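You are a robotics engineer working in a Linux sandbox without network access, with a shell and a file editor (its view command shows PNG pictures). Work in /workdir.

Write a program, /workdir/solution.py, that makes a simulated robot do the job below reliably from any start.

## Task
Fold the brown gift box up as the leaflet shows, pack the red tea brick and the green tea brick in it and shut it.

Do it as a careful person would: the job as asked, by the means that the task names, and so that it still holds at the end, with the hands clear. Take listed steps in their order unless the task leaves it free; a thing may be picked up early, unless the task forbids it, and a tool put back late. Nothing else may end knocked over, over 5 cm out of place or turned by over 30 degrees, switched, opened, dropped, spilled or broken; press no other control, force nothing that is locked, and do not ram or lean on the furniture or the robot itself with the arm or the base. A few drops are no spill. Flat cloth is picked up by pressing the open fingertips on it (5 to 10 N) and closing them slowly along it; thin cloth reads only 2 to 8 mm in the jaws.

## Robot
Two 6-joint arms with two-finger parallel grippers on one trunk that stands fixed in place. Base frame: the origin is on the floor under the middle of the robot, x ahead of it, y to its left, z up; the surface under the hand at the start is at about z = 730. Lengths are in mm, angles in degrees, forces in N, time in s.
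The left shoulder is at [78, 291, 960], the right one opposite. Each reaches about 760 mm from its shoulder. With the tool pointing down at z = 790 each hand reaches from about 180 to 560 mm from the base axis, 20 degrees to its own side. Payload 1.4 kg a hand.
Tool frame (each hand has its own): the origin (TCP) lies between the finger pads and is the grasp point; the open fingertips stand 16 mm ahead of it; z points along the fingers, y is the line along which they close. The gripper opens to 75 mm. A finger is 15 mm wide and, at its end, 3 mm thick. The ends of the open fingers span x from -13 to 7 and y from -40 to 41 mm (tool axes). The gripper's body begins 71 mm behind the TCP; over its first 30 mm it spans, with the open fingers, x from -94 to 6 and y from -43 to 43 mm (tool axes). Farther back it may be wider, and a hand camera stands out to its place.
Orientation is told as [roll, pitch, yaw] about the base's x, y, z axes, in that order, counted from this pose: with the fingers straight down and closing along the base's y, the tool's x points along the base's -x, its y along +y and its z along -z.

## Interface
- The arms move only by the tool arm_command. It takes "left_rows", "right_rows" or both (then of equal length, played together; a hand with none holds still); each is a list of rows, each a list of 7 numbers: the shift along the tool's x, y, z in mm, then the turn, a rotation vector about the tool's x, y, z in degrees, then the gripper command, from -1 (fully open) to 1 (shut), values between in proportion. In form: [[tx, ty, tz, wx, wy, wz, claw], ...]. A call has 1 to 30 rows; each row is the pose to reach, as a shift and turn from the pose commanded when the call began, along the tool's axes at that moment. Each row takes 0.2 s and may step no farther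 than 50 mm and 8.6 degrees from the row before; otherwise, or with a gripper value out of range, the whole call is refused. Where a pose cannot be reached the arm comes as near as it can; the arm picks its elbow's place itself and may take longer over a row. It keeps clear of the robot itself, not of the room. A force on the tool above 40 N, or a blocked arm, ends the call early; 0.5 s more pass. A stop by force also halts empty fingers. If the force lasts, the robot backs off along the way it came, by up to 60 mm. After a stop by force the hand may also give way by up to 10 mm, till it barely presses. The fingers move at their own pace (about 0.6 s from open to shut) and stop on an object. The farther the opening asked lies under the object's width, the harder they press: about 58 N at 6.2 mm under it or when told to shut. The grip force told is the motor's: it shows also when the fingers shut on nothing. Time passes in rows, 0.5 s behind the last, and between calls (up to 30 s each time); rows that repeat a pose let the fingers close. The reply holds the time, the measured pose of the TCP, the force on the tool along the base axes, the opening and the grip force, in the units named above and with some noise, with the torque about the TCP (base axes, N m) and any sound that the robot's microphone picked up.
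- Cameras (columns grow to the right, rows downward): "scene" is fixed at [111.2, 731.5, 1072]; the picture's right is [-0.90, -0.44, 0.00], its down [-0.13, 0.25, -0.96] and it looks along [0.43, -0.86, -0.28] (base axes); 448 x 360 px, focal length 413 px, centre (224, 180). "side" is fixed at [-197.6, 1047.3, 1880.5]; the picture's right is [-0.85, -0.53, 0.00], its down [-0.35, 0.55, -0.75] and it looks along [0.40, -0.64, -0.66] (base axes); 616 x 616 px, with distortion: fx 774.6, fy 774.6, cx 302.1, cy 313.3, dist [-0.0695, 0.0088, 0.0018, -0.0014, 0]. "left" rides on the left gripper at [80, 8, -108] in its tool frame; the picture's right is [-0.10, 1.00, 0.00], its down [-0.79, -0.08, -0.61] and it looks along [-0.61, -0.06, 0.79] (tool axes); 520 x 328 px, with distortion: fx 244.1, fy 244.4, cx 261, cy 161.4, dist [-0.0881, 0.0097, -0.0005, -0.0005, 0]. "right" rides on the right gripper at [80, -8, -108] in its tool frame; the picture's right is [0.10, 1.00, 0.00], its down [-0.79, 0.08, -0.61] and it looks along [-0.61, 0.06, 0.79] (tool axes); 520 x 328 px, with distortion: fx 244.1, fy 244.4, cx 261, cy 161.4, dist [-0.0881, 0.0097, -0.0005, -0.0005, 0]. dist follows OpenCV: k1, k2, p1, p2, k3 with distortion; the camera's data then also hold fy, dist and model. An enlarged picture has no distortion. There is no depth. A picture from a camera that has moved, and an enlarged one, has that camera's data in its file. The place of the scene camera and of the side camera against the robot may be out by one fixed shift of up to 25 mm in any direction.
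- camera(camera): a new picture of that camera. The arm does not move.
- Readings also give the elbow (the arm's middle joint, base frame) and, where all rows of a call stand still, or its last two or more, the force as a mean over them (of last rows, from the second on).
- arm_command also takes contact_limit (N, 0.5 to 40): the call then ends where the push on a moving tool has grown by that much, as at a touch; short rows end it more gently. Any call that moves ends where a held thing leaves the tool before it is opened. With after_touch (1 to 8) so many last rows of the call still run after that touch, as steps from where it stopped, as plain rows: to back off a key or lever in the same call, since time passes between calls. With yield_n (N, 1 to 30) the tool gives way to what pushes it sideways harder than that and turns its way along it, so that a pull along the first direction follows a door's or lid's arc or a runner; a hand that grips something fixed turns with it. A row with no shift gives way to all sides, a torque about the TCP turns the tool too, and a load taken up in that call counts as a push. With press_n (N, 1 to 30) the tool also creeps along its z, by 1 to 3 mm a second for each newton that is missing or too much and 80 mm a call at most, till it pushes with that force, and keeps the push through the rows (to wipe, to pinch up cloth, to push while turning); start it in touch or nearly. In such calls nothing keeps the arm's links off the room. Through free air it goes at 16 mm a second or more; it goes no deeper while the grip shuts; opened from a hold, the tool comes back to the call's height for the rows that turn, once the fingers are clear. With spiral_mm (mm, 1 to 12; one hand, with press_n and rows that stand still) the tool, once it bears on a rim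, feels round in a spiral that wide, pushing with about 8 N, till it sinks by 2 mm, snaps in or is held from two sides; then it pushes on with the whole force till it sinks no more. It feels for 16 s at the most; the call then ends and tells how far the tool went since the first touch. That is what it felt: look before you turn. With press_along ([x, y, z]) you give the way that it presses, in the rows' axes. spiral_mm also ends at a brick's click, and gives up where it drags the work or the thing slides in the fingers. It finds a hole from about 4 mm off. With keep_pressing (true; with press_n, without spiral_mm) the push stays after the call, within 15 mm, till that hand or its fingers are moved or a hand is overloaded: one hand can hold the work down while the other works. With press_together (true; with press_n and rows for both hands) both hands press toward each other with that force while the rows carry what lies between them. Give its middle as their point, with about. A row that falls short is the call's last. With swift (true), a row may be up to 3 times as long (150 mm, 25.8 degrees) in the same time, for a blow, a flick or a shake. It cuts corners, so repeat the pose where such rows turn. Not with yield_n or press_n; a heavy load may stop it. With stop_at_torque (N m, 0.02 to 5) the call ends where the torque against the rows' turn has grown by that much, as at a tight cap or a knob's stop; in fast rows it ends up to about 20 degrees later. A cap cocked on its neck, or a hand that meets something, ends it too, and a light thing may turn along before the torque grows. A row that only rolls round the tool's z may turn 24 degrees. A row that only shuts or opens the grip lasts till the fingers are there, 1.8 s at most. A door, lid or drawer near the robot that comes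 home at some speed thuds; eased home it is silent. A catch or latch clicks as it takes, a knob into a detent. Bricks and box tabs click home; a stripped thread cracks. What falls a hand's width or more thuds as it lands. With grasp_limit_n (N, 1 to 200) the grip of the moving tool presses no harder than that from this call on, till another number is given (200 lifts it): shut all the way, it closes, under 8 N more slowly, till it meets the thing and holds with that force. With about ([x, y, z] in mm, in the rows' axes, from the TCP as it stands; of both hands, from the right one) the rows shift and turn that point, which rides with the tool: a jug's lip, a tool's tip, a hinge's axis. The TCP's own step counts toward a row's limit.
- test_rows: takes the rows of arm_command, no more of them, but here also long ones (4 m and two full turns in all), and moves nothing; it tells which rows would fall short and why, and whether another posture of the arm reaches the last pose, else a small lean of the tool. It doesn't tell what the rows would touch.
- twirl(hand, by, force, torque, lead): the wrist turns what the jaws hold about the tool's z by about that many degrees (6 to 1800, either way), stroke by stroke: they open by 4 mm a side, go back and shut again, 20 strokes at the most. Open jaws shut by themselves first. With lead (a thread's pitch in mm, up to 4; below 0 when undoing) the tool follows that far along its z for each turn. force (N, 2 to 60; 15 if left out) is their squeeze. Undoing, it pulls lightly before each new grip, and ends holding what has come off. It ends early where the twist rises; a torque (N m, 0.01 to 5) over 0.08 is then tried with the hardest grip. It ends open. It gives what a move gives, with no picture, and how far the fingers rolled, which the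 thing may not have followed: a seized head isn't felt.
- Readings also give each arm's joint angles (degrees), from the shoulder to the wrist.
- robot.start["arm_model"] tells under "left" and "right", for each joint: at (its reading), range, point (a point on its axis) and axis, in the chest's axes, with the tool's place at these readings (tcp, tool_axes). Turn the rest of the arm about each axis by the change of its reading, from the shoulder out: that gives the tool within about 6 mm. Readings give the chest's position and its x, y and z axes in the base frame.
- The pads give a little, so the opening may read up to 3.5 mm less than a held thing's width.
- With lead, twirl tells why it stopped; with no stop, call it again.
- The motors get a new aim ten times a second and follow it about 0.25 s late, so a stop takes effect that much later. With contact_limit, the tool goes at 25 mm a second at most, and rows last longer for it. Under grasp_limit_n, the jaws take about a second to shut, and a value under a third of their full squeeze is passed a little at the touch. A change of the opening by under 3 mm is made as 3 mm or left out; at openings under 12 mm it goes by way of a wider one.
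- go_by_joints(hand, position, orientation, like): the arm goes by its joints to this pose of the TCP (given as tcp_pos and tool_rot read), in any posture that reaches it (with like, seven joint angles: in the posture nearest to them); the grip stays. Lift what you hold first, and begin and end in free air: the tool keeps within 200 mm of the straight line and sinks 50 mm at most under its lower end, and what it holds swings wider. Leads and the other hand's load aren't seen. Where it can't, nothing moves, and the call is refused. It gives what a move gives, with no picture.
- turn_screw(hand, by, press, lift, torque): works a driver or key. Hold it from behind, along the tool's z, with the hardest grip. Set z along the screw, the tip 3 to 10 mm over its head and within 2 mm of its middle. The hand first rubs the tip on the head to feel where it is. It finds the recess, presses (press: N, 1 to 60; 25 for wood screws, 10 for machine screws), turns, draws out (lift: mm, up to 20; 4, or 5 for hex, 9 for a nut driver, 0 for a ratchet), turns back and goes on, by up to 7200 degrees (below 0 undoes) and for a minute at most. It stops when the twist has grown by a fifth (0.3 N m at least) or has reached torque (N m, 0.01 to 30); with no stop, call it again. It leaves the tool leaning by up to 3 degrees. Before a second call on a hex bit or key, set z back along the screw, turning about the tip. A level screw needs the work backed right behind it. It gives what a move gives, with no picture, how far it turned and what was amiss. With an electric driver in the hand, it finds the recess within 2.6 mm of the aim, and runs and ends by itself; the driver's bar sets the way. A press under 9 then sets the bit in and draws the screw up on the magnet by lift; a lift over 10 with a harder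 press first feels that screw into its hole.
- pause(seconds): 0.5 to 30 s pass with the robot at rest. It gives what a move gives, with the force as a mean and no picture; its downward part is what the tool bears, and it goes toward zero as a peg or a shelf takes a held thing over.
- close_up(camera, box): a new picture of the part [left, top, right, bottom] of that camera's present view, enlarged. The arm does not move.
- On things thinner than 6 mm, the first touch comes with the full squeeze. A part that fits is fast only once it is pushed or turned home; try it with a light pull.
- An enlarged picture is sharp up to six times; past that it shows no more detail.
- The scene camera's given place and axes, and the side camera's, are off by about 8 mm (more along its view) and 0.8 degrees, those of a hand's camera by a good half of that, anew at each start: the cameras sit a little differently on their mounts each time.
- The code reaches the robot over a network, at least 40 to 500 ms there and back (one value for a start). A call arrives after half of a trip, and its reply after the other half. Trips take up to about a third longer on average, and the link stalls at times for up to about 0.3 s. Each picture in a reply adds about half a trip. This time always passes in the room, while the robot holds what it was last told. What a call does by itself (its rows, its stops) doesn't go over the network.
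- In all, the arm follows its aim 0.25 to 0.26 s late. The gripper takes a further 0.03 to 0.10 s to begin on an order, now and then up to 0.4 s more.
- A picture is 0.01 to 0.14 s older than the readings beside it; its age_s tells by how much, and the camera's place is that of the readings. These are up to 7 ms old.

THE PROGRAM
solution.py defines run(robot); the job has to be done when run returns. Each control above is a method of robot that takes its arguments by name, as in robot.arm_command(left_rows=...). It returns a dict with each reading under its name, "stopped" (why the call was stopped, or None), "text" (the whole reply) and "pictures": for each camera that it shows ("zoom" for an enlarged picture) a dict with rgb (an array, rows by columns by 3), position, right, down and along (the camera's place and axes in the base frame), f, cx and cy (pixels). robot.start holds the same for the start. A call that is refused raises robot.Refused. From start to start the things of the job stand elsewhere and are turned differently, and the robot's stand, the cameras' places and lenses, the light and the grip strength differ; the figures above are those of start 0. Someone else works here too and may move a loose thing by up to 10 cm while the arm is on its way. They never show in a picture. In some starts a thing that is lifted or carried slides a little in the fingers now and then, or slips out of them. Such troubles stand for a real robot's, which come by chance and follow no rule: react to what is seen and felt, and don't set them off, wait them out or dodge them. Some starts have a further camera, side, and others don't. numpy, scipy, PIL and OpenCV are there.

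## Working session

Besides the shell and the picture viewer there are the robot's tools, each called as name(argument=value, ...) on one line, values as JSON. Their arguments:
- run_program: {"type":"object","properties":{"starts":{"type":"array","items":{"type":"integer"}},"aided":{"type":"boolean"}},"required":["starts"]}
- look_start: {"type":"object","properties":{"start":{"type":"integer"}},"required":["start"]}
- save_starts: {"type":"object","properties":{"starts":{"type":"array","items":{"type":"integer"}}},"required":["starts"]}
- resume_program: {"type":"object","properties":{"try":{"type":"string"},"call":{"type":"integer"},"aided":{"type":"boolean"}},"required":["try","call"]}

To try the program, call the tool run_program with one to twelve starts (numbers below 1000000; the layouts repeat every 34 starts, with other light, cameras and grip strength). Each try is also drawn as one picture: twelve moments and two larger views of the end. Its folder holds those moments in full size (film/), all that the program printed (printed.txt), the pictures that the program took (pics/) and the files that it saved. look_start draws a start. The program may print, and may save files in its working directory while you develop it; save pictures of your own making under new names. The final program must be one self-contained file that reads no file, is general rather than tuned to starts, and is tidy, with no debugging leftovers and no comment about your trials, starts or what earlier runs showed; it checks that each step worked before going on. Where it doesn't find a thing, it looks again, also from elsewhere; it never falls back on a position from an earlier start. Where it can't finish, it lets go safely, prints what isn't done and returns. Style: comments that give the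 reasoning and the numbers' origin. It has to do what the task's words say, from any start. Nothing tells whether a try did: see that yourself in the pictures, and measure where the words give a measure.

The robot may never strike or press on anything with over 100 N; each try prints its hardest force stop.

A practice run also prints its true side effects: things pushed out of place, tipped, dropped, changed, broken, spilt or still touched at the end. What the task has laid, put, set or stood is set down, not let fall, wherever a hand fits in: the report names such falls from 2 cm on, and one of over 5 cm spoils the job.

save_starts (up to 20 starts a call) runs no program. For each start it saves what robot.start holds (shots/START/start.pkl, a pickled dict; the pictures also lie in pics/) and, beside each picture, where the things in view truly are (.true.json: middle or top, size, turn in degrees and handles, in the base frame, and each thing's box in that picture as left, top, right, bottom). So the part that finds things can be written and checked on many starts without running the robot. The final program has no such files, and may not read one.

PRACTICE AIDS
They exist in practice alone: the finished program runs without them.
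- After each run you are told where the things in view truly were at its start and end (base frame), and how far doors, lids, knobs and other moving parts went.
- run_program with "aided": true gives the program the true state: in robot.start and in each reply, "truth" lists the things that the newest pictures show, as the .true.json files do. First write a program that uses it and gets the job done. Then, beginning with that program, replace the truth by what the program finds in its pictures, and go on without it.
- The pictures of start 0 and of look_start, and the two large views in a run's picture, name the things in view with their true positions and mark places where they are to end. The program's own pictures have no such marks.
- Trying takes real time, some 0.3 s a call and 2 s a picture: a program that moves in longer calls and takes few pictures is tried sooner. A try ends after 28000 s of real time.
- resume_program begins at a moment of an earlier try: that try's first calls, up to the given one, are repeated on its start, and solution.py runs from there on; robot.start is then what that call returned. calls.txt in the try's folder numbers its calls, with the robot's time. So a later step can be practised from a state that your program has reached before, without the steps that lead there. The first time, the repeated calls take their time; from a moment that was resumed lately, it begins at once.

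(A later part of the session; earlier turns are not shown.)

```bash
cd /workdir; for s in 68 69 71 72 73 81 90 92 94 96 98 100; do echo "--- $s"; grep "== mark\|AGAIN\|STUCK\|WALL" runs/053_start$s/log.txt | cut -c1-60 | awk '{printf "%s | ", $0} END {print ""}' | sed 's/== mark//g; s/  */ /g' | cut -c1-900; done
```

```text
--- 68
 room where the red brick lay call 17 t34 wall64 cpu5 | room where the green brick lay call 26 t55 wall96 cp | left side call 78 t173 wall282 cpu8 mb123 | moved call 85 t195 wall322 cpu15 mb140 | right side call 136 t315 wall512 cpu19 mb140 | left front ear call 150 t359 wall585 cpu21 mb140 | right front ear call 166 t407 wall670 cpu24 mb140 | inner wall call 183 t454 wall742 cpu25 mb140 | front wall call 210 t514 wall833 cpu28 mb140 | AGAIN c229 t561 l:F[-6 3 16] w34.3 g0 r:F[4 -2 8] w0.0 g44 B | recovered call 239 t576 wall968 cpu36 mb140 | AGAIN c249 t608 l:F[-2 -1 20] w0.0 g45 r:F[6 -2 21] w0.0 g44 | recovered call 258 t624 wall1161 cpu40 mb140 | AGAIN c268 t652 l:F[-2 4 27] w0.0 g18 r:F[3 -4 26] w0.0 g45 | recovered call 277 t667 wall1316 cpu44 mb140 | AGAIN c288 t697 l:F[-4 3 24] w0.5 g7 r:F[6 -3 23] w0.0 g40 B | recovered call 297 t712 wall1488 cpu48 mb140 | AGAIN c307 t737 l:F[-4
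--- 69
 room where the red brick lay call 17 t34 wall56 cpu5 | room where the green brick lay call 27 t56 wall88 cp | right side call 80 t170 wall251 cpu8 mb125 | moved call 87 t192 wall292 cpu18 mb136 | left side call 134 t303 wall457 cpu21 mb136 | right front ear call 151 t346 wall536 cpu23 mb136 | left front ear call 167 t391 wall619 cpu25 mb136 | inner wall call 183 t434 wall684 cpu26 mb136 | front wall call 206 t488 wall755 cpu29 mb136 | AGAIN c223 t532 l:F[3 2 8] w0.0 g35 r:F[-3 -2 17] w34.6 g4 B | recovered call 233 t545 wall856 cpu35 mb136 | AGAIN c252 t592 l:F[5 2 10] w0.0 g30 r:F[-3 -4 18] w44.5 g1 | recovered call 262 t606 wall1078 cpu42 mb136 | AGAIN c282 t653 l:F[3 1 5] w0.0 g42 r:F[-5 -1 18] w33.8 g0 B | recovered call 292 t668 wall1329 cpu48 mb136 | AGAIN c314 t720 l:F[3 1 8] w0.0 g42 r:F[-1 -4 14] w29.6 g7 B | recovered call 324 t734 wall1615 cpu55 mb136 | AGAIN c343 t780 l:F[3 
--- 71
 room where the red brick lay call 17 t33 wall58 cpu5 | room where the green brick lay call 27 t56 wall98 cp | right side call 90 t204 wall329 cpu10 mb125 | left side call 137 t316 wall509 cpu14 mb125 | moved call 154 t371 wall602 cpu25 mb140 | left front ear call 169 t415 wall684 cpu28 mb140 | right front ear call 185 t459 wall763 cpu30 mb140 | inner wall call 202 t505 wall817 cpu31 mb140 | front wall call 227 t560 wall914 cpu34 mb140 | tabs call 271 t652 wall1287 cpu37 mb140 | left back ear call 287 t697 wall1499 cpu39 mb140 | moved call 303 t744 wall1720 cpu46 mb140 | right back ear call 318 t787 wall1924 cpu48 mb140 | lid flap call 352 t866 wall2211 cpu51 mb140 | right lid wing call 396 t973 wall2429 cpu55 mb140 | moved call 413 t1022 wall2523 cpu61 mb140 | left lid wing call 459 t1135 wall2732 cpu64 mb140 | AGAIN c464 t1150 r:F[-4 2 14] w0.0 g0 B[354 -115]63 back wal |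 recovered cal
--- 72
 room where the red brick lay call 17 t35 wall63 cpu4 | room where the green brick lay call 28 t60 wall98 cp | left side call 75 t174 wall265 cpu8 mb123 | moved call 82 t199 wall307 cpu17 mb140 | AGAIN c123 t291 l:F[0 -2 8] w57.8 g0 B[445 160]-71 RS=78 rig | recovered call 130 t301 wall459 cpu23 mb140 | right side call 149 t352 wall525 cpu24 mb140 | left front ear call 164 t396 wall601 cpu26 mb140 | moved call 172 t429 wall664 cpu41 mb140 | right front ear call 187 t472 wall731 cpu43 mb140 | inner wall call 205 t522 wall789 cpu44 mb140 | front wall call 231 t583 wall901 cpu47 mb140 | tabs call 263 t668 wall1243 cpu50 mb140 | right back ear call 278 t714 wall1446 cpu52 mb140 | moved call 294 t760 wall1659 cpu57 mb140 | left back ear call 310 t807 wall1869 cpu59 mb140 | left lid wing call 359 t926 wall2244 cpu63 mb140 | lid flap call 394 t1008 wall2384 cpu66 mb140 | moved call 413 t1065 wa
--- 73
 room where the red brick lay call 18 t36 wall60 cpu4 | room where the green brick lay call 33 t68 wall113 c | right side call 83 t184 wall297 cpu7 mb125 | moved call 90 t204 wall331 cpu13 mb141 | left side call 155 t361 wall563 cpu19 mb141 | right front ear call 170 t405 wall639 cpu21 mb141 | left front ear call 188 t454 wall731 cpu23 mb141 | inner wall call 206 t503 wall795 cpu25 mb141 | front wall call 230 t560 wall879 cpu28 mb141 | AGAIN c245 t594 l:F[2 2 8] w0.0 g39 r:F[-0 -0 -0] w64.0 g0 B | recovered call 254 t608 wall971 cpu33 mb141 | AGAIN c273 t657 l:F[4 1 9] w0.0 g38 r:F[-2 -2 17] w33.2 g8 B | recovered call 283 t673 wall1231 cpu40 mb141 | AGAIN c305 t726 l:F[5 2 8] w0.0 g40 r:F[-1 -6 18] w31.1 g8 B | recovered call 315 t742 wall1501 cpu46 mb141 | AGAIN c334 t791 l:F[4 0 9] w0.0 g38 r:F[-3 -3 17] w33.6 g0 B | recovered call 344 t806 wall1787 cpu54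 mb141 | AGAIN c354 t836 l:F[2
--- 81
 room where the red brick lay call 17 t33 wall57 cpu4 | room where the green brick lay call 26 t53 wall90 cp | right side call 87 t200 wall320 cpu9 mb123 | moved call 95 t226 wall371 cpu17 mb137 | left side call 141 t341 wall549 cpu21 mb137 | left front ear call 156 t383 wall628 cpu23 mb137 | right front ear call 172 t431 wall726 cpu26 mb137 | inner wall call 189 t478 wall790 cpu27 mb137 | front wall call 214 t536 wall879 cpu30 mb137 | AGAIN c232 t582 l:F[4 -1 6] w0.0 g38 r:F[-4 3 18] w34.2 g10 | recovered call 242 t598 wall1021 cpu37 mb137 | tabs call 274 t683 wall1430 cpu41 mb137 | left back ear call 290 t732 wall1683 cpu43 mb137 | moved call 299 t762 wall1814 cpu48 mb139 | right back ear call 314 t806 wall2019 cpu50 mb139 | lid flap call 359 t901 wall2303 cpu54 mb139 | right lid wing call 407 t1014 wall2502 cpu58 mb139 | moved call 422 t1058 wall2596 cpu63 mb139 | left lid wing call 4
--- 90
 room where the red brick lay call 17 t31 wall53 cpu5 | room where the green brick lay call 26 t51 wall82 cp | left side call 75 t158 wall239 cpu9 mb124 | right side call 125 t273 wall413 cpu13 mb124 | moved call 142 t334 wall519 cpu29 mb141 | left front ear call 157 t378 wall605 cpu32 mb141 | right front ear call 173 t422 wall683 cpu34 mb141 | inner wall call 190 t468 wall735 cpu35 mb141 | front wall call 216 t522 wall840 cpu39 mb141 | tabs call 249 t600 wall1172 cpu41 mb141 | left back ear call 266 t646 wall1372 cpu43 mb141 | moved call 284 t700 wall1630 cpu51 mb141 | right back ear call 299 t744 wall1822 cpu53 mb141 | lid flap call 333 t822 wall2101 cpu56 mb141 | right lid wing call 378 t927 wall2319 cpu60 mb141 | moved call 396 t980 wall2422 cpu64 mb141 | left lid wing call 462 t1132 wall2690 cpu69 mb141 | back wall call 482 t1182 wall2781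 cpu72 mb141 | green tea brick call 501 t1219
--- 92
 room where the red brick lay call 17 t37 wall60 cpu5 | room where the green brick lay call 27 t62 wall93 cp | left side call 76 t181 wall263 cpu8 mb124 | moved call 83 t206 wall306 cpu18 mb139 | right side call 131 t327 wall495 cpu21 mb139 | left front ear call 148 t376 wall584 cpu24 mb139 | right front ear call 164 t425 wall662 cpu26 mb139 | inner wall call 181 t473 wall719 cpu27 mb139 | front wall call 207 t535 wall826 cpu30 mb139 | AGAIN c225 t582 l:F[-5 3 15] w34.1 g0 r:F[4 -2 9] w0.0 g44 B | recovered call 236 t600 wall1039 cpu37 mb139 | AGAIN c257 t655 l:F[-1 5 17] w33.3 g0 r:F[3 -1 7] w0.0 g43 B | AGAIN c262 t666 r:F[-0 0 -0] w0.0 g44 B[432 165]-80 LFE=82 I | recovered call 270 t676 wall1340 cpu44 mb139 | AGAIN c291 t730 l:F[-3 4 16] w33.8 g9 r:F[4 -2 4] w0.0 g43 B | recovered call 301 t747 wall1632 cpu51 mb139 | AGAIN c320 t799 l:F[-6 2 14] w36.9 g0 r:F[4 -2 9] w0.0 g43 B | STUC
--- 94
 room where the red brick lay call 18 t36 wall61 cpu5 | room where the green brick lay call 33 t66 wall113 c | right side call 84 t176 wall282 cpu8 mb125 | moved call 98 t219 wall362 cpu20 mb141 | left side call 151 t342 wall551 cpu24 mb141 | right front ear call 166 t384 wall625 cpu26 mb141 | left front ear call 182 t430 wall711 cpu28 mb141 | inner wall call 201 t479 wall781 cpu29 mb141 | moved call 208 t510 wall828 cpu45 mb141 | front wall call 234 t572 wall946 cpu48 mb141 | AGAIN c254 t621 l:F[-2 -1 16] w33.8 g0 r:F[4 -2 9] w0.0 g39 | recovered call 264 t638 wall1189 cpu56 mb141 | AGAIN c283 t684 l:F[-3 -2 16] w35.2 g8 r:F[4 2 8] w0.0 g44 B | recovered call 292 t697 wall1432 cpu62 mb141 | AGAIN c310 t744 l:F[-2 -5 17] w33.5 g11 r:F[5 -2 10] w0.0 g4 | recovered call 319 t760 wall1708 cpu70 mb141 | AGAIN c340 t810 l:F[-2 -1 13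] w37.1 g13 r:F[4 1 8] w0.0 g44 | recovered call 349 t823 wal
--- 96
 room where the red brick lay call 17 t36 wall60 cpu4 | room where the green brick lay call 26 t58 wall91 cp | left side call 75 t175 wall255 cpu8 mb125 | moved call 82 t198 wall297 cpu15 mb141 | right side call 131 t318 wall473 cpu19 mb141 | left front ear call 148 t364 wall547 cpu21 mb141 | moved call 156 t398 wall608 cpu35 mb141 | right front ear call 172 t442 wall682 cpu37 mb141 | inner wall call 189 t490 wall734 cpu38 mb141 | front wall call 215 t551 wall849 cpu41 mb141 | AGAIN c235 t600 l:F[-4 1 15] w33.7 g3 r:F[5 -1 10] w0.0 g41 | recovered call 244 t615 wall1071 cpu49 mb141 | AGAIN c280 t708 l:F[-0 0 -1] w39.9 g0 r:F[-1 -0 -1] w0.0 g42 | recovered call 289 t722 wall1573 cpu57 mb141 | AGAIN c310 t775 l:F[-2 2 15] w31.2 g8 r:F[3 1 7] w0.0 g43 B[ | recovered call 320 t789 wall1842 cpu65 mb141 | AGAIN c354 t880 l:F[1 -1 -0] w39.7 g0 r:F[-1 -0 -1] w0.0 g38 | recovered call 364 t895 wa
--- 98
 room where the red brick lay call 17 t33 wall61 cpu4 | room where the green brick lay call 26 t55 wall94 cp | AGAIN c58 t121 l:F[-2 1 0] w0.0 g16 B[392 60]2 LS=23 left si | recovered call 65 t129 wall209 cpu9 mb125 | left side call 103 t212 wall326 cpu12 mb125 | moved call 110 t233 wall362 cpu19 mb139 | right side call 161 t352 wall544 cpu23 mb139 | left front ear call 177 t397 wall625 cpu25 mb139 | moved call 185 t429 wall690 cpu39 mb139 | right front ear call 201 t472 wall753 cpu41 mb139 | inner wall call 220 t521 wall812 cpu43 mb139 | front wall call 248 t580 wall938 cpu46 mb139 | AGAIN c267 t625 l:F[-4 4 15] w33.6 g0 r:F[5 -2 11] w0.0 g38 | recovered call 277 t640 wall1172 cpu54 mb139 | AGAIN c301 t700 l:F[-1 3 16] w29.6 g15 r:F[5 -2 11] w0.0 g39 | recovered call 312 t715 wall1464 cpu61 mb139 | AGAIN c336 t773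 l:F[-1 -1 14] w0.0 g0 r:F[6 1 10] w0.0 g40 B | STUCK the box is not in si
--- 100
 room where the red brick lay call 17 t36 wall62 cpu4 | room where the green brick lay call 26 t57 wall97 cp | moved call 38 t78 wall133 cpu5 mb125 | left side call 87 t200 wall299 cpu8 mb125 | moved call 102 t248 wall374 cpu18 mb142 | right side call 154 t377 wall569 cpu22 mb142 | right front ear call 170 t420 wall645 cpu24 mb142 | left front ear call 186 t468 wall728 cpu26 mb142 | inner wall call 205 t520 wall785 cpu27 mb142 | front wall call 230 t582 wall903 cpu31 mb142 | AGAIN c250 t633 l:F[-5 -4 19] w34.6 g3 r:F[4 -3 8] w0.0 g41 | AGAIN c255 t644 r:F[-1 -0 0] w0.0 g40 B[423 168]-123 RS=83 R | AGAIN c258 t649 r:F[-2 -0 -1] w0.0 g41 B[423 168]-123 tabs a | recovered call 265 t660 wall1171 cpu38 mb142 | AGAIN c286 t714 l:F[-3 -4 18] w35.5 g10 r:F[4 2 9] w0.0 g37 | recovered call 295 t728 wall1429 cpu45 mb142 | moved call 304 t767 wall1579 cpu58 mb143 | AGAIN c337 t856 l:F[0 1 -0] w39.7
```

```bash
cd /workdir; cat dev/seg.py; python3 dev/seg.py 053 68,69,92,98 'mark front wall' 'AGAIN' 0 230 -e
```

```text
"""seg.py RUN starts(comma) 'from-regex' 'to-regex' [nth] [width]"""
import sys,re
run,starts,a,b=sys.argv[1:5]; nth=int(sys.argv[5]) if len(sys.argv)>5 else 0; W=int(sys.argv[6]) if len(sys.argv)>6 else 170
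for s in starts.split(','):
    L=open(f'/workdir/runs/{int(run):03d}_start{s}/log.txt').read().split('\n')
    idx=[i for i,l in enumerate(L) if re.search(a,l)]
    if len(idx)<=nth: continue
    print('-----',s)
    for l in L[idx[nth]:]:
        l=re.sub(r' g\d+','',l); l=re.sub(r' wall\d+ cpu.*','',l); l=re.sub(r' err\[.*?\]','',l) if '-e' not in sys.argv else l
        l=l.replace('(the readings are from after the stop); the commanded pose is now the measured one','').replace('-0 ','0 ').replace('-0]','0]')
        print(l[:W])
        if l is not L[idx[nth]] and re.search(b,l) and not re.search(a,l): break
----- 68
== mark front wall call 210 t514
WORK tabs left 12
  look right c214 met0.90 box[430.1 168.3 -73.0] err[0.0 -6.4 -0.2 -1.5 0.0 -1.1] LBE=-4/1
hold c216 t534 r:F[5 -2 19] w0.0 B[428 169]-72
  look left c218 met0.83 box[430.0 168.1 -73.2] err[0.4 0.0 1.4 -0.4 2.2 1.3] LBE=-4/1
touch -7 [0.6 -0.1 -0.0] [0.1 0.0 -3.6] [-1 2 7]
stood c226 t553 l:F[-9 1 -1] w64.3 r:F[5 -2 18] w0.0 B[428 170]-72 LS=80 LFE=101 FW=92 WT=47 RS=80 RFE=102 15 [2.3 28.2] [-0.0 -0.0 -3.6]
over c227 t555 l:F[-7 0 3] w47.5 r:F[5 -1 17] w0.0 B[429 169]-73 LFE=107 FW=93 RFE=108 [31.8 70.8] [2.9 33.1]
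ready c228 t557 l:F[-7 1 3] w37.9 r:F[5 -3 17] w0.0 B[431 168]-74 LS=71 LFE=130 FW=99 RS=76 RFE=145 [35.8 62.2] [8.8 35.6]
  # 229 ['stopped in row 17 (left hand): the force on the tool passed its limit at 45 N ']
AGAIN c229 t561 l:F[-6 3 16] w34.3 r:F[4 -2 8] w0.0 B[431 167]-74 LS=73 LFE=135 FW=100 WT=48 IW=25 RS=72 RFE=137 tabs stopped in row 17 (left hand): the force on the tool passed its limit at 45 N (the reading
----- 69
== mark front wall call 206 t488
WORK tabs right 12
  look left c210 met0.85 box[433.1 -161.5 76.0] err[0.6 4.2 -0.9 0.9 -0.4 -1.7] RBE=-5/1
hold c212 t508 l:F[3 3 20] w0.0 B[434 -160]77
  look right c214 met0.85 box[433.6 -161.5 75.6] err[-3.7 -2.0 5.9 0.7 -0.9 -0.2] WT=51/56 IW=14/9 RBE=-5/1
touch -1 [-0.7 0.2 -0.0] [-0.4 0.9 1.5] [-2 -1 6]
stood c220 t523 l:F[4 3 20] w0.0 r:F[-6 -2 -4] w64.6 B[435 -160]78 LFE=99 LS=81 FW=92 WT=51 RFE=100 RS=80 15 [2.6 32.0] [0.0 0.0 1.5]
over c221 t525 l:F[5 1 19] w0.0 r:F[-8 0 3] w46.7 B[437 -158]79 LFE=106 FW=93 RFE=106 [32.4 75.9] [4.3 38.6]
ready c222 t527 l:F[5 2 19] w0.0 r:F[-7 -2 3] w38.0 B[438 -157]80 LFE=121 LS=78 FW=95 RFE=128 RS=80 [34.6 64.9] [7.4 38.4]
  # 223 ['stopped in row 22 (right hand): the force on the tool passed its limit at 43 N (the readings are from after the stop); the commanded pose is now the measured on']
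AGAIN c223 t532 l:F[3 2 8] w0.0 r:F[-3 -2 17] w34.6 B[438 -157]80 LFE=115 LS=83 FW=92 WT=54 IW=41 RFE=118 RS=84 tabs stopped in row 22 (right hand): the force on the tool passed its limit at 43 N (the readin
----- 92
== mark front wall call 207 t535
WORK tabs left 12
  look right c211 met0.93 box[424.5 172.2 -74.2] err[1.6 -13.9 -6.6 -2.3 2.5 -2.0]
hold c213 t556 r:F[4 -2 19] w0.0 B[422 171]-74
  look left c215 met0.86 box[424.6 172.1 -74.1] err[0.5 1.5 3.2 0.0 1.7 0.0] WT=50/55 IW=16/10
touch -1 [0.7 -1.7 -0.0] [0.2 -0.6 0.7] [-1 3 4]
stood c222 t574 l:F[-9 2 -1] w64.2 r:F[4 -2 17] w0.0 B[423 172]-74 LFE=101 WT=50 FW=92 LS=81 RFE=101 RS=80 15 [0.9 32.0] [0.0 0.0 0.7]
over c223 t576 l:F[-5 -2 1] w47.6 r:F[5 -2 17] w0.0 B[425 171]-75 LFE=106 RFE=105 BW=0 [30.0 75.0] [1.2 37.1]
ready c224 t578 l:F[-6 3 2] w37.7 r:F[5 -2 18] w0.0 B[426 170]-76 LFE=122 FW=96 LS=77 RFE=132 RS=79 LID=0 [32.4 63.8] [5.3 37.7]
  # 225 ['stopped in row 18 (left hand): the force on the tool passed its limit at 45 N ']
AGAIN c225 t582 l:F[-5 3 15] w34.1 r:F[4 -2 9] w0.0 B[426 169]-76 LFE=118 IW=36 WT=49 LS=79 RFE=125 RS=78 tabs stopped in row 18 (left hand): the force on the tool passed its limit at 45 N (the reading
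----- 98
== mark front wall call 248 t580
WORK tabs left 12
  look right c252 met0.86 box[408.9 12.5 -104.7] err[2.0 -7.9 -0.4 -1.3 -0.0 -1.0]
hold c254 t598 r:F[9 -4 27] w0.0 B[408 17]-104
  look left c256 met0.81 box[408.9 12.8 -105.0] err[-3.2 -2.5 4.1 1.6 -2.3 2.1] WT=48/53 IW=17/11
touch -7 [0.7 -1.9 -0.0] [-0.2 -0.2 -3.8] [2 3 6]
stood c264 t616 l:F[-8 0 -3] w64.8 r:F[7 -2 22] w0.0 B[409 20]-104 LFE=99 LS=80 FW=92 WT=49 RFE=100 RS=81 15 [1.5 24.9] [-0.0 -0.0 -3.8]
over c265 t619 l:F[-5 -2 2] w47.2 r:F[7 -3 22] w0.0 B[410 18]-105 LFE=107 FW=93 RFE=110 [33.2 69.1] [4.2 31.8]
ready c266 t620 l:F[-10 0 4] w37.6 r:F[8 -3 22] w0.0 B[410 18]-105 LFE=121 LS=79 FW=95 RFE=128 RS=80 [33.2 58.7] [5.8 33.0]
  # 267 ['stopped in row 20 (left hand): the force on the tool passed its limit at 43 N ']
AGAIN c267 t625 l:F[-4 4 15] w33.6 r:F[5 -2 11] w0.0 B[410 18]-105 LFE=140 LS=74 FW=101 WT=52 IW=21 RFE=142 RS=73 tabs stopped in row 20 (left hand): the force on the tool passed its limit at 43 N (the reading
```

```bash
cd /workdir; python3 dev/seg.py 053 71,72,90 'mark front wall' 'mark tabs' 0 230; diff <(sed -n '/^class FrontRoll/,/^BACK/p' bak/src_run49/f_work.py) <(sed -n '/^class FrontRoll/,/^BACK/p' src/f_work.py)
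```

```text
----- 71
== mark front wall call 227 t560
WORK tabs right 12
  look left c231 met0.84 box[398.8 -6.7 104.1]
hold c235 t578 l:F[5 -4 19] w0.0 B[397 -11]104
  look right c237 met0.81 box[398.7 -6.8 104.1]
touch -4 [0.4 1.6 0.0] [0.4 -0.4 0.2] [-2 -2 6]
stood c245 t596 l:F[5 -3 18] w0.0 r:F[-8 -2 -1] w64.3 B[396 -12]104 LFE=97 LS=82 FW=91 WT=50 RFE=98 RS=82 15 [3.3 30.7] [0.0 0.0 0.2]
over c246 t599 l:F[5 -3 18] w0.0 r:F[-9 3 2] w46.9 B[395 -11]105 LFE=100 RFE=101 [32.2 71.0] [3.1 34.2]
ready c247 t600 l:F[6 -3 18] w0.0 r:F[-8 -3 4] w38.4 B[395 -10]105 LFE=106 FW=92 RFE=108 [33.2 61.5] [5.2 35.2]
turn147 c248 t606 l:F[6 -3 19] w0.0 r:F[-3 2 4] w27.9 B[395 -10]105 LFE=89 LS=88 FW=88 WT=83 IW=68 RFE=89 RS=88 RBE=-16 [32.4 9.0] [4.5 8.6]
down c249 t607 l:F[6 -4 19] w0.0 r:F[-1 1 4] w28.6 B[395 -10]105 WT=82
squeezed c250 t610 l:F[4 -3 19] w0.0 r:F[-1 0 0] w18.4 B[395 -11]105 FW=88 WT=80 IW=86 [12.6 8.8]
wiped c251 t615 l:F[5 -3 19] w0.0 r:F[1 -3 11] w17.3 B[395 -11]105 WT=78 IW=89 [12.4 4.1]
squeezed c253 t619 l:F[4 -3 18] w0.0 r:F[-1 -2 0] w8.8 B[394 -11]105 FW=90 WT=70 IW=110 [9.2 8.5]
wiped c254 t624 l:F[4 -3 19] w0.0 r:F[-2 3 9] w8.8 B[394 -11]105 WT=72 IW=108 [8.4 5.7]
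squeezed c256 t629 l:F[4 -3 18] w0.0 r:F[-1 -2 0] w9.2 B[394 -12]105 WT=70 IW=110 RFE=90 RBE=-15 [9.0 10.1]
wiped c257 t634 l:F[6 -3 18] w0.0 r:F[-2 -1 9] w9.2 B[394 -12]105 WT=79 IW=101 RBE=-17 [8.9 4.3]
opened c259 t636 l:F[4 -3 17] w0.0 r:F[0 -2 -1] w40.1 B[394 -12]105 IW=100
  look right c261 met0.88 box[398.4 -6.7 104.3] FW=83/89 WT=41/79 IW=57/100 LFE=81/90 RFE=80/90 RBE=-9/-17
touch -1 [1.3 0.9 -0.0] [0.1 -0.4 3.9] [-1 0 6]
  # 269 ['heard: click, click']
pressed c269 t649 l:F[3 -3 17] w0.0 r:F[0 -1 20] w0.0 B[394 -12]105 WT=86 IW=93
rolled c271 t652 l:F[0 -2 -1] w0.0 r:F[0 0 0] w0.0 B[395 -11]105 LS=89 FW=89 RS=89 RBE=-9
== mark tabs call 271 t652
----- 72
== mark front wall call 231 t583
WORK tabs left 12
  look right c235 met0.77 box[441.0 43.9 -103.7]
hold c237 t602 r:F[7 -3 21] w0.0 B[438 44]-104
  look left c239 met0.86 box[441.1 43.8 -103.3] WT=47/56 IW=18/9
touch -1 [3.1 -3.5 0.0] [1.1 0.9 -0.3] [-2 3 5]
stood c246 t620 l:F[-10 3 -1] w64.2 r:F[6 -2 19] w0.0 B[439 45]-104 LFE=99 WT=52 LS=82 FW=92 RFE=99 RS=81 15 [2.1 27.0] [-0.0 -0.0 -0.3]
over c247 t622 l:F[-7 -2 2] w47.9 r:F[6 -2 19] w0.0 B[440 43]-105 LFE=102 RFE=101 [32.9 68.2] [3.3 30.7]
ready c248 t624 l:F[-10 2 2] w38.2 r:F[6 -2 20] w0.0 B[440 42]-106 LFE=106 FW=92 RFE=106 [33.1 58.2] [5.3 32.0]
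  # 249 ['stopped in row 22 (left hand): the held thing left the tool; the commanded pose is now the measured one']
turn147 c250 t632 l:F[-3 0 2] w29.5 r:F[7 -3 22] w0.0 B[440 42]-106 LFE=89 IW=65 WT=83 LS=88 FW=88 RFE=89 RS=88 [30.5 6.3] [1.0 6.2]
down c251 t633 l:F[-4 -2 3] w29.5 r:F[6 -3 21] w0.0 B[440 42]-106
squeezed c252 t636 l:F[-2 -1 -3] w17.8 r:F[7 -2 21] w0.0 B[441 42]-106 IW=87 WT=80 FW=88 [10.0 8.2]
wiped c253 t642 l:F[-4 -1 7] w18.0 r:F[7 -3 22] w0.0 B[441 42]-106 [10.1 2.3]
squeezed c255 t646 l:F[-3 0 -4] w9.0 r:F[6 -2 19] w0.0 B[442 43]-106 tilt1 IW=109 WT=71 FW=90 BW=1 [5.8 7.1]
wiped c256 t652 l:F[-2 3 10] w8.8 r:F[6 -2 19] w0.0 B[442 43]-106 IW=105 WT=75 [5.1 3.8]
  # 258 ['heard: click, click']
squeezed c258 t656 l:F[-3 -2 0] w9.2 r:F[5 -1 19] w0.0 B[443 43]-106 IW=100 WT=80 [5.2 7.2]
wiped c259 t661 l:F[-4 -2 8] w9.2 r:F[7 -1 19] w0.0 B[443 43]-106 [5.4 4.0]
opened c260 t663 l:F[0 2 -1] w40.0 r:F[4 -1 17] w0.0 B[443 43]-106 IW=99
  look left c262 met0.67 box[441.6 43.6 -103.1] LFE=82/90 RS=84/88 RFE=84/90
rolled c263 t668 l:F[-1 0 -1] w40.0 r:F[0 0 0] w0.0 B[436 39]-105 BW=0
== mark tabs call 263 t668
----- 90
== mark front wall call 216 t522
WORK tabs right 12
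  look left c220 met0.88 box[416.5 -48.3 104.4] RBE=-4/1
hold c223 t540 l:F[5 -2 19] w0.0 B[415 -53]104
  look right c225 met0.86 box[416.3 -48.4 104.4] RBE=-4/1
touch -7 [-0.4 2.1 -0.0] [0.2 -0.3 -2.0] [-1 -3 7]
stood c233 t558 l:F[5 -2 20] w0.0 r:F[-9 -2 -1] w64.5 B[415 -54]104 LFE=98 WT=50 FW=92 LS=81 RFE=99 15 [3.3 27.7] [-0.0 -0.0 -2.0]
over c234 t560 l:F[5 -2 20] w0.0 r:F[-7 2 2] w47.2 B[415 -54]104 LFE=104 FW=92 RFE=106 [32.2 68.6] [3.0 31.6]
ready c235 t562 l:F[5 -2 19] w0.0 r:F[-10 -2 4] w37.5 B[415 -53]104 LFE=107 RFE=110 RS=82 [31.7 58.0] [4.2 32.5]
turn147 c236 t567 l:F[6 -1 21] w0.0 r:F[-3 3 3] w27.8 B[415 -53]104 LFE=89 IW=78 WT=72 FW=87 LS=87 RFE=89 RS=86 RBE=-7 [29.7 5.8] [1.9 5.5]
down c237 t568 l:F[5 -2 20] w0.0 r:F[-2 -1 3] w28.6 B[415 -53]104 IW=76 WT=73
squeezed c238 t572 l:F[5 -2 20] w0.0 r:F[-1 2 0] w14.9 B[415 -53]104 tilt1 IW=98 FW=89 LS=88 RS=87 BW=1 RBE=-8 [9.1 7.1]
wiped c239 t576 l:F[5 -1 20] w0.0 r:F[-4 0 11] w13.8 B[414 -54]104 IW=101 WT=71 [9.0 3.1]
squeezed c241 t580 l:F[5 -2 20] w0.0 r:F[-2 0 0] w9.2 B[414 -54]104 IW=110 WT=70 FW=90 RFE=90 [6.9 6.1]
wiped c242 t585 l:F[5 -3 21] w0.0 r:F[-3 3 9] w8.6 B[414 -54]104 IW=108 WT=72 [6.5 3.4]
squeezed c244 t589 l:F[4 -2 21] w0.0 r:F[-2 2 0] w8.9 B[414 -54]104 IW=104 WT=77 [6.5 6.9]
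  # 245 ['heard: click, click']
wiped c245 t594 l:F[5 -1 21] w0.0 r:F[-3 3 9] w8.9 B[414 -54]104 IW=100 WT=80 LS=88 RS=88 RBE=-8 [6.3 3.0]
opened c246 t595 l:F[4 -1 21] w0.0 r:F[-1 0 0] w40.0 B[414 -54]104 IW=99 FW=89
  look right c248 met0.83 box[416.2 -48.7 104.6] LS=84/88 RFE=83/90 RBE=-4/-8
rolled c249 t600 l:F[-1 0 -2] w0.0 r:F[0 0 -1] w40.0 B[414 -54]104 BW=0 RBE=-0
== mark tabs call 249 t600
11,12c11,13
<         self.holds = holding_stances((45, 30), 0) + holding_stances((45, -30), 0)
<         self.shapes = front_shapes([90], [85], [95]) + front_shapes((52, 32, 14), (48, 25), (62, 38, 14))
---
>         # The nearer the other hand stands, the less the box tips.
>         self.holds = sum((holding_stances((x, y), 0, cost=(x - 25) / 10) for x in (25, 45) for y in (30, -30)), [])
>         self.shapes = front_shapes([88], [83], [98]) + front_shapes((52, 32, 14), (48, 25), (62, 38, 14))
28,29c29,30
<         top = min(turn - 12, 88)
<         y, z = (vec(0, 40.4) + 6.7 * vec(sin(top), cos(top)) + np.interp(turn, (90, 135), (25, 30)) * vec(sin(turn), cos(turn))
---
>         top, reach = min(turn - 12, 88), np.interp(turn, (90, 120, 147), (25, 31, 37))
>         y, z = (vec(0, 40.4) + 6.7 * vec(sin(top), cos(top)) + reach * vec(sin(turn), cos(turn))
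31c32
<         roll = np.interp(turn, (62, 90, 135), (-42, -27, -6))
---
>         roll = np.interp(turn, (62, 90, 135, 147), (-42, -27, -6, 0))
51c52,53
<             return pushing(M, (np.interp(turn, (62, 95, 150), (stop - 2, 8, 6)), 0, -np.interp(turn, (62, 95, 180), (0, 6, 3)))), width
---
>             inward, down = (np.interp(turn, (62, 95, 147), force) for force in ((stop - 2, 7, 5), (0, 8, 9)))
>             return pushing(M, (inward, 0, -down)), width
60,62c62,63
<         for first in (65, 105):
<             self.go(*map(at, np.linspace(first, first + 30, 6)), step=4, turn=3, hold=0, loose=True)
<             st(f'turn{first + 30}', f1(crease.where(self.tool(), rig.width(self.hand) / 2)), f1(outer()))
---
>         self.go(*map(at, np.linspace(65, 147, 14)), step=4, turn=3, hold=1, loose=True)
>         st('turn147', f1(crease.where(self.tool(), rig.width(self.hand) / 2)), f1(outer()))
65,66c66,67
<         """A hard squeeze brings the tabs over their slots, but its friction holds them up. So the grip eases
<         and the pads wipe down the wall."""
---
>         """A squeeze brings the tabs over their slots, and the pads wipe them down. A hard one holds them up
>         by its friction, so the force differs from try to try. The jaws take a limit only as they shut."""
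70c71
<             return self.placed(shifted(crease.tool(-1.4, CARD + above, 0, -width / 2), felt), (6, 0, -force))
---
>             return self.placed(shifted(crease.tool(-1.4, CARD + above, 0, -width / 2), felt), (5, 0, -force))
72c73
<         self.go((down(30, 2, 4), 30), step=3, loose=True)
---
>         self.go((down(30, 3, 4), 30), step=3, loose=True)
74,75c75,76
<         for limit in (14, 24, 8):
<             self.go(down(30, 6), (down(26, 6), 0), down(9, 6), step=2.5, hold=5, loose=True, grasp_limit_n=45)
---
>         for limit in (16, 22, 13):
>             self.go(down(30, 8), (down(26, 8), 0), down(9, 8), step=2.5, hold=4, loose=True, grasp_limit_n=limit)
77c78
<             self.go(down(9, 0, 24), step=2.5, hold=4, loose=True, grasp_limit_n=limit)
---
>             self.go(*[down(9, 0, 25)] * 5, down(9, 0, 6), step=2.5, loose=True)
109a111,112
>         for name, angle in self.shapes[0].items():
>             world.expect(name, angle, 2)
```

```bash
cd /workdir; for s in 36 40 42 44 46 48 49 50 51 52 54 55; do python3 dev/seg.py 049 $s 'WORK tabs' '^down|AGAIN' 0 200 -e | grep -v "look\|^hold\|WORK"; done
```

```text
----- 36
touch -1 [1.2 -1.4 -0.0] [-0.7 0.5 1.4] [-1 0 4]
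stood c236 t602 l:F[-10 0 -1] w64.6 r:F[4 2 21] w0.0 B[408 149]-124 RFE=99 LFE=100 RS=80 WT=49 FW=92 LS=80 15 [3.4 26.5] [0.0 0.0 1.4]
over c237 t604 l:F[-9 0 2] w47.5 r:F[3 2 20] w0.0 B[408 148]-124 RFE=104 LFE=105 [31.4 64.7] [1.6 27.7]
ready c238 t606 l:F[-9 1 -1] w38.3 r:F[5 1 20] w0.0 B[407 147]-124 tilt1 RFE=107 LFE=108 WT=59 IW=10 FW=93 BW=1 [33.3 55.6] [5.2 29.6]
turn95 c239 t609 l:F[-8 -1 10] w37.4 r:F[3 2 18] w0.0 B[407 147]-125 RS=81 WT=58 IW=26 [40.0 43.7] [6.6 26.7]
turn135 c240 t611 l:F[-6 -4 26] w31.1 r:F[4 2 19] w0.0 B[407 147]-125 RFE=101 LFE=102 RS=82 WT=37 IW=72 FW=92 LS=82 [38.8 28.3] [8.1 23.4]
down c241 t614 l:F[-2 0 4] w29.7 r:F[5 2 20] w0.0 B[407 147]-125 RFE=92 LFE=92 RS=88 WT=80 IW=64 FW=90 LS=88
----- 40
touch -4 [1.4 0.9 -0.0] [-0.6 0.7 -0.3] [-2 -2 7]
stood c271 t654 l:F[5 2 25] w0.0 r:F[-6 1 -2] w64.5 B[427 -175]76 tilt1 LFE=99 LS=80 FW=91 WT=50 BW=1 RFE=97 RS=82 15 [1.8 31.8] [-0.0 -0.0 -0.3]
over c272 t657 l:F[5 1 23] w0.0 r:F[-6 2 0] w47.3 B[428 -174]76 LFE=103 FW=92 RFE=106 [30.9 71.1] [1.6 33.9]
ready c273 t658 l:F[6 1 23] w0.0 r:F[-9 -3 1] w37.7 B[428 -174]76 LFE=105 RFE=110 [31.4 60.6] [3.7 35.0]
turn95 c274 t661 l:F[4 0 23] w0.0 r:F[-9 -3 14] w37.4 B[428 -174]76 LFE=107 WT=54 IW=35 RFE=112 [37.5 45.9] [4.1 29.0]
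turn135 c275 t663 l:F[3 1 23] w0.0 r:F[-10 -6 29] w31.7 B[428 -173]76 LFE=102 LS=81 WT=37 IW=69 RFE=106 [35.9 36.7] [4.6 31.7]
down c276 t666 l:F[4 1 23] w0.0 r:F[-2 -1 3] w30.2 B[428 -173]76 LFE=89 LS=87 FW=87 WT=78 RFE=89 RS=87
----- 42
touch 1.5 [-0.7 2.6 0.0] [0.9 0.2 2.3] [-2 -2 5]
stood c256 t592 l:F[4 -2 20] w0.0 r:F[-8 -3 -2] w64.6 B[391 -13]105 LS=82 LFE=98 RFE=98 RS=82 WT=51 FW=91 15 [3.3 32.2] [0.0 0.0 2.3]
over c257 t595 l:F[4 -1 18] w0.0 r:F[-5 3 0] w47.5 B[391 -12]105 tilt1 LFE=99 RFE=100 BW=1 [31.9 70.6] [2.3 33.5]
ready c258 t596 l:F[3 -2 19] w0.0 r:F[-7 -3 -1] w37.9 B[391 -11]105 LFE=101 RFE=102 WT=55 IW=14 [31.7 58.3] [3.8 32.5]
turn95 c259 t599 l:F[4 -2 19] w0.0 r:F[-7 -3 10] w37.7 B[391 -11]105 RFE=102 WT=58 IW=35 [38.4 46.0] [4.7 29.1]
  # 260 ['stopped in row 7 (right hand): the held thing left the tool; the commanded pose is now the measured one']
turn135 c261 t603 l:F[6 -2 23] w0.0 r:F[-3 2 4] w29.8 B[391 -11]105 LS=88 LFE=91 RFE=91 RS=88 WT=80 IW=57 BW=0 FW=88 [34.5 23.4] [4.9 19.9]
down c262 t605 l:F[4 -2 23] w0.0 r:F[-3 2 3] w30.0 B[391 -11]105 LS=89 LFE=90 RFE=90 RS=89 WT=89 IW=58
----- 44
touch -4 [-0.9 0.7 -0.0] [0.5 -0.3 1.1] [0 1 5]
stood c252 t606 l:F[-11 1 -1] w64.5 r:F[4 1 20] w0.0 B[411 157]-120 LFE=102 WT=52 FW=92 LS=82 RFE=100 BW=1 RS=80 15 [1.7 26.9] [0.0 0.0 1.1]
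over c253 t608 l:F[-8 -2 0] w47.3 r:F[4 2 20] w0.0 B[411 156]-121 tilt1 LFE=103 RFE=101 [31.0 65.1] [1.4 28.3]
ready c254 t610 l:F[-11 1 1] w37.9 r:F[4 1 19] w0.0 B[411 155]-121 tilt2 LFE=105 WT=58 IW=17 RFE=103 BW=2 [32.1 57.2] [4.3 31.4]
turn95 c255 t612 l:F[-10 0 13] w37.2 r:F[4 1 19] w0.0 B[411 154]-121 LFE=104 IW=35 RFE=103 BW=1 RS=82 [38.0 44.7] [4.7 28.1]
  # 256 ['stopped in row 7 (left hand): the held thing left the tool; the commanded pose is now the measured one']
turn135 c257 t617 l:F[-5 2 2] w30.2 r:F[5 2 21] w0.0 B[411 154]-121 LFE=93 WT=84 IW=55 FW=90 LS=88 RFE=93 RS=88 [34.6 20.2] [4.6 16.6]
down c258 t619 l:F[-4 0 5] w30.2 r:F[4 2 24] w0.0 B[411 154]-121 LFE=92 WT=91 LS=89 RFE=92 RS=89
----- 46
touch -1 [2.0 1.5 -0.0] [-0.1 -1.2 -0.7] [-1 -1 4]
stood c221 t517 l:F[4 2 19] w0.0 r:F[-8 -1 -2] w64.2 B[430 -158]75 RFE=97 RS=82 LFE=97 LS=81 WT=45 FW=91 15 [1.9 29.8] [-0.0 -0.0 -0.7]
over c222 t520 l:F[5 1 20] w0.0 r:F[-4 1 0] w47.9 B[432 -157]76 tilt1 RFE=99 LFE=99 BW=1 [31.8 69.3] [2.0 31.8]
ready c223 t521 l:F[4 2 18] w0.0 r:F[-7 -2 -1] w38.4 B[433 -156]77 RFE=103 LFE=103 WT=50 [32.6 57.4] [4.5 31.2]
turn95 c224 t524 l:F[4 1 20] w0.0 r:F[-7 0 8] w37.8 B[433 -156]77 RFE=104 LFE=104 WT=57 IW=32 FW=92 [38.6 44.5] [4.9 27.5]
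turn135 c225 t526 l:F[4 1 20] w0.0 r:F[-4 -1 13] w31.2 B[433 -156]77 RFE=95 RS=83 LFE=95 LS=83 WT=48 IW=79 FW=91 [35.9 26.8] [5.0 22.5]
  # 226 ['stopped in row 2 (right hand): the held thing left the tool; the commanded pose is now the measured one']
down c227 t530 l:F[4 2 25] w0.0 r:F[-4 1 4] w29.3 B[433 -156]77 RFE=92 RS=87 LFE=92 LS=87 WT=77 IW=72 FW=89
----- 48
touch -1 [1.0 -1.0 -0.0] [-0.4 0.8 0.7] [-1 2 4]
stood c262 t586 l:F[-7 1 -1] w64.1 r:F[4 1 20] w0.0 B[394 18]-102 tilt3 LFE=88 RS=80 LS=81 RFE=87 FW=81 BW=3 15 [1.8 30.1] [0.0 0.0 0.7]
over c263 t589 l:F[-7 0 1] w47.8 r:F[4 2 16] w0.0 B[394 17]-103 LFE=102 RFE=100 FW=92 WT=49 BW=1 [32.9 71.1] [3.0 33.8]
ready c264 t590 l:F[-8 3 1] w38.3 r:F[5 1 19] w0.0 B[394 17]-103 LFE=107 RFE=106 [33.5 60.9] [5.5 34.8]
turn95 c265 t593 l:F[-8 0 10] w38.0 r:F[4 1 19] w0.0 B[394 17]-103 LFE=106 WT=54 IW=35 [40.1 47.5] [6.3 30.0]
turn135 c266 t595 l:F[-3 1 4] w31.3 r:F[4 1 20] w0.0 B[394 17]-103 LFE=95 RS=85 LS=85 RFE=94 FW=91 WT=58 IW=72 [38.7 27.9] [7.7 23.4]
  # 267 ['stopped in row 2 (left hand): the held thing left the tool; the commanded pose is now the measured one']
down c268 t598 l:F[-3 -1 3] w30.2 r:F[5 1 19] w0.0 B[394 17]-103 LFE=89 RS=88 LS=88 RFE=89 FW=87 WT=81 IW=66
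----- 50
touch -4 [0.9 1.7 -0.0] [0.5 -0.5 0.4] [2 -3 7]
stood c259 t662 l:F[4 -1 21] w0.0 r:F[-10 -1 -1] w64.6 B[413 -160]122 RFE=101 RS=80 WT=51 FW=92 LFE=100 LS=80 15 [3.3 28.1] [0.0 0.0 0.4]
over c260 t665 l:F[3 -1 22] w0.0 r:F[-6 2 -1] w47.4 B[413 -160]122 tilt1 RFE=105 LFE=104 BW=1 [31.7 66.2] [2.6 28.8]
ready c261 t667 l:F[3 -1 21] w0.0 r:F[-9 -1 -1] w37.8 B[413 -159]122 RFE=107 IW=13 WT=57 FW=93 LFE=106 [32.0 55.0] [4.2 29.3]
turn95 c262 t670 l:F[4 -2 21] w0.0 r:F[-10 2 14] w37.4 B[413 -159]122 RFE=106 IW=36 WT=54 LS=81 [38.5 45.5] [5.2 28.5]
turn135 c263 t672 l:F[4 -2 22] w0.0 r:F[-4 -1 4] w30.7 B[413 -159]123 RFE=94 RS=87 IW=68 WT=72 FW=90 LFE=94 LS=87 [35.5 20.8] [5.1 16.8]
down c264 t674 l:F[3 -1 22] w0.0 r:F[-3 1 4] w30.7 B[413 -159]123 RFE=90 RS=88 IW=63 WT=82 FW=88 LFE=90 LS=88
----- 51
touch -7 [-0.1 2.2 -0.0] [0.1 -0.8 -3.3] [-2 0 4]
stood c236 t566 l:F[4 -1 23] w0.0 r:F[-10 2 0] w64.4 B[401 -142]124 tilt3 RFE=101 LFE=100 LS=80 FW=92 WT=49 BW=3 15 [2.3 22.7] [-0.0 -0.0 -3.3]
over c237 t569 l:F[4 -1 22] w0.0 r:F[-8 2 2] w47.2 B[400 -142]123 tilt3 RFE=103 LFE=105 FW=93 IW=9 [30.7 63.7] [1.4 26.7]
ready c238 t570 l:F[4 -1 23] w0.0 r:F[-13 2 4] w37.8 B[398 -141]122 tilt3 RFE=106 LFE=108 WT=52 IW=20 [32.8 54.4] [5.4 28.4]
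turn95 c239 t573 l:F[4 1 24] w0.0 r:F[-10 2 12] w37.1 B[398 -141]122 RFE=107 WT=54 IW=32 BW=1 RS=80 RBE=-1 [38.1 39.3] [4.9 22.7]
turn135 c240 t575 l:F[2 0 23] w0.0 r:F[-8 6 27] w31.0 B[398 -141]122 RFE=100 LFE=101 LS=81 FW=92 WT=30 IW=78 [36.4 25.0] [5.8 20.5]
  # 241 ['stopped in row 6 (right hand): the held thing left the tool; the commanded pose is now the measured one']
down c242 t579 l:F[3 3 30] w0.0 r:F[-5 1 6] w30.2 B[398 -141]122 RFE=92 LFE=92 LS=84 FW=90 WT=48 IW=94 RS=84
----- 52
touch -4 [-0.3 0.8 -0.0] [-0.1 0.6 0.2] [-2 -2 5]
stood c250 t679 l:F[5 -1 21] w0.0 r:F[-8 -3 -2] w64.6 B[390 -15]104 LS=81 LFE=98 RFE=98 RS=82 FW=91 WT=50 15 [4.2 30.9] [0.0 0.0 0.2]
over c251 t682 l:F[4 -2 21] w0.0 r:F[-5 1 0] w47.2 B[390 -15]104 tilt2 LFE=101 RFE=102 BW=2 [33.3 70.3] [3.9 33.4]
ready c252 t684 l:F[5 -2 20] w0.0 r:F[-7 -1 -1] w37.7 B[390 -14]105 tilt1 LFE=103 RFE=105 BW=1 FW=92 WT=56 IW=11 [32.7 58.0] [5.0 32.3]
turn95 c253 t687 l:F[3 -2 21] w0.0 r:F[-6 0 8] w37.3 B[390 -14]105 LFE=102 RFE=103 WT=58 IW=33 [38.9 45.8] [5.6 29.0]
turn135 c254 t690 l:F[4 -2 22] w0.0 r:F[-5 0 13] w29.4 B[390 -14]105 LS=84 LFE=95 RFE=95 RS=84 FW=91 WT=53 IW=78 [35.8 27.4] [6.6 23.4]
down c255 t692 l:F[5 -2 22] w0.0 r:F[-4 3 3] w29.1 B[390 -14]105 LS=87 LFE=89 RFE=89 RS=87 FW=87 WT=76 IW=72
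----- 54
touch -4 [0.5 -0.6 -0.0] [0.5 0.2 -0.3] [-1 -2 6]
stood c251 t582 l:F[5 -2 21] w0.0 r:F[-6 0 -1] w64.5 B[393 -10]104 RS=81 RFE=96 LS=80 LFE=96 FW=90 WT=50 BW=1 15 [4.2 29.8] [-0.0 -0.0 -0.3]
over c252 t584 l:F[6 -2 21] w0.0 r:F[-6 1 0] w47.2 B[393 -9]105 tilt2 RFE=100 LFE=99 FW=92 BW=2 [33.7 68.8] [4.4 31.8]
ready c253 t586 l:F[4 -3 20] w0.0 r:F[-7 -2 -1] w37.5 B[393 -9]105 RFE=104 LFE=103 WT=57 IW=13 BW=1 [33.3 55.9] [5.9 30.3]
turn95 c254 t588 l:F[5 -2 20] w0.0 r:F[-7 -3 11] w37.2 B[393 -9]105 RFE=103 LS=81 LFE=102 WT=54 IW=36 [40.7 46.1] [7.7 29.0]
turn135 c255 t590 l:F[4 -2 19] w0.0 r:F[-4 -1 15] w30.2 B[393 -9]105 RS=83 RFE=95 LS=83 LFE=95 FW=91 WT=47 IW=81 [39.2 28.3] [9.3 23.9]
  # 256 ['stopped in row 6 (right hand): the held thing left the tool; the commanded pose is now the measured one']
down c257 t594 l:F[5 -2 22] w0.0 r:F[-2 2 3] w30.0 B[393 -9]105 RS=86 RFE=89 LS=86 LFE=89 FW=87 WT=70 IW=76
----- 55
touch -4 [1.7 2.7 0.0] [0.1 -0.5 -0.6] [-1 -2 6]
stood c249 t667 l:F[4 -1 22] w0.0 r:F[-8 -2 -2] w64.6 B[388 11]105 LFE=98 WT=52 FW=92 LS=82 RFE=98 RS=82 15 [2.1 29.9] [-0.0 -0.0 -0.6]
over c250 t670 l:F[3 -2 20] w0.0 r:F[-5 1 0] w47.3 B[388 11]105 LFE=104 RFE=105 BW=1 [32.1 68.4] [2.8 31.3]
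ready c251 t672 l:F[5 -3 22] w0.0 r:F[-7 -1 -1] w37.6 B[388 12]105 LFE=106 FW=92 RFE=108 [31.6 56.3] [3.8 31.0]
turn95 c252 t675 l:F[4 -1 22] w0.0 r:F[-6 1 8] w37.4 B[388 12]105 IW=26 WT=60 RFE=107 [35.6 44.0] [1.9 27.9]
turn135 c253 t677 l:F[4 -2 21] w0.0 r:F[-8 1 17] w30.8 B[388 12]105 LFE=99 IW=77 WT=38 FW=92 RFE=100 [30.9 32.0] [0.3 28.2]
  # 254 ['stopped in row 2 (right hand): the held thing left the tool; the commanded pose is now the measured one']
down c255 t682 l:F[5 -1 26] w0.0 r:F[-5 -1 4] w29.1 B[388 12]105 LFE=91 IW=59 WT=88 FW=89 LS=89 RFE=91 RS=89
```

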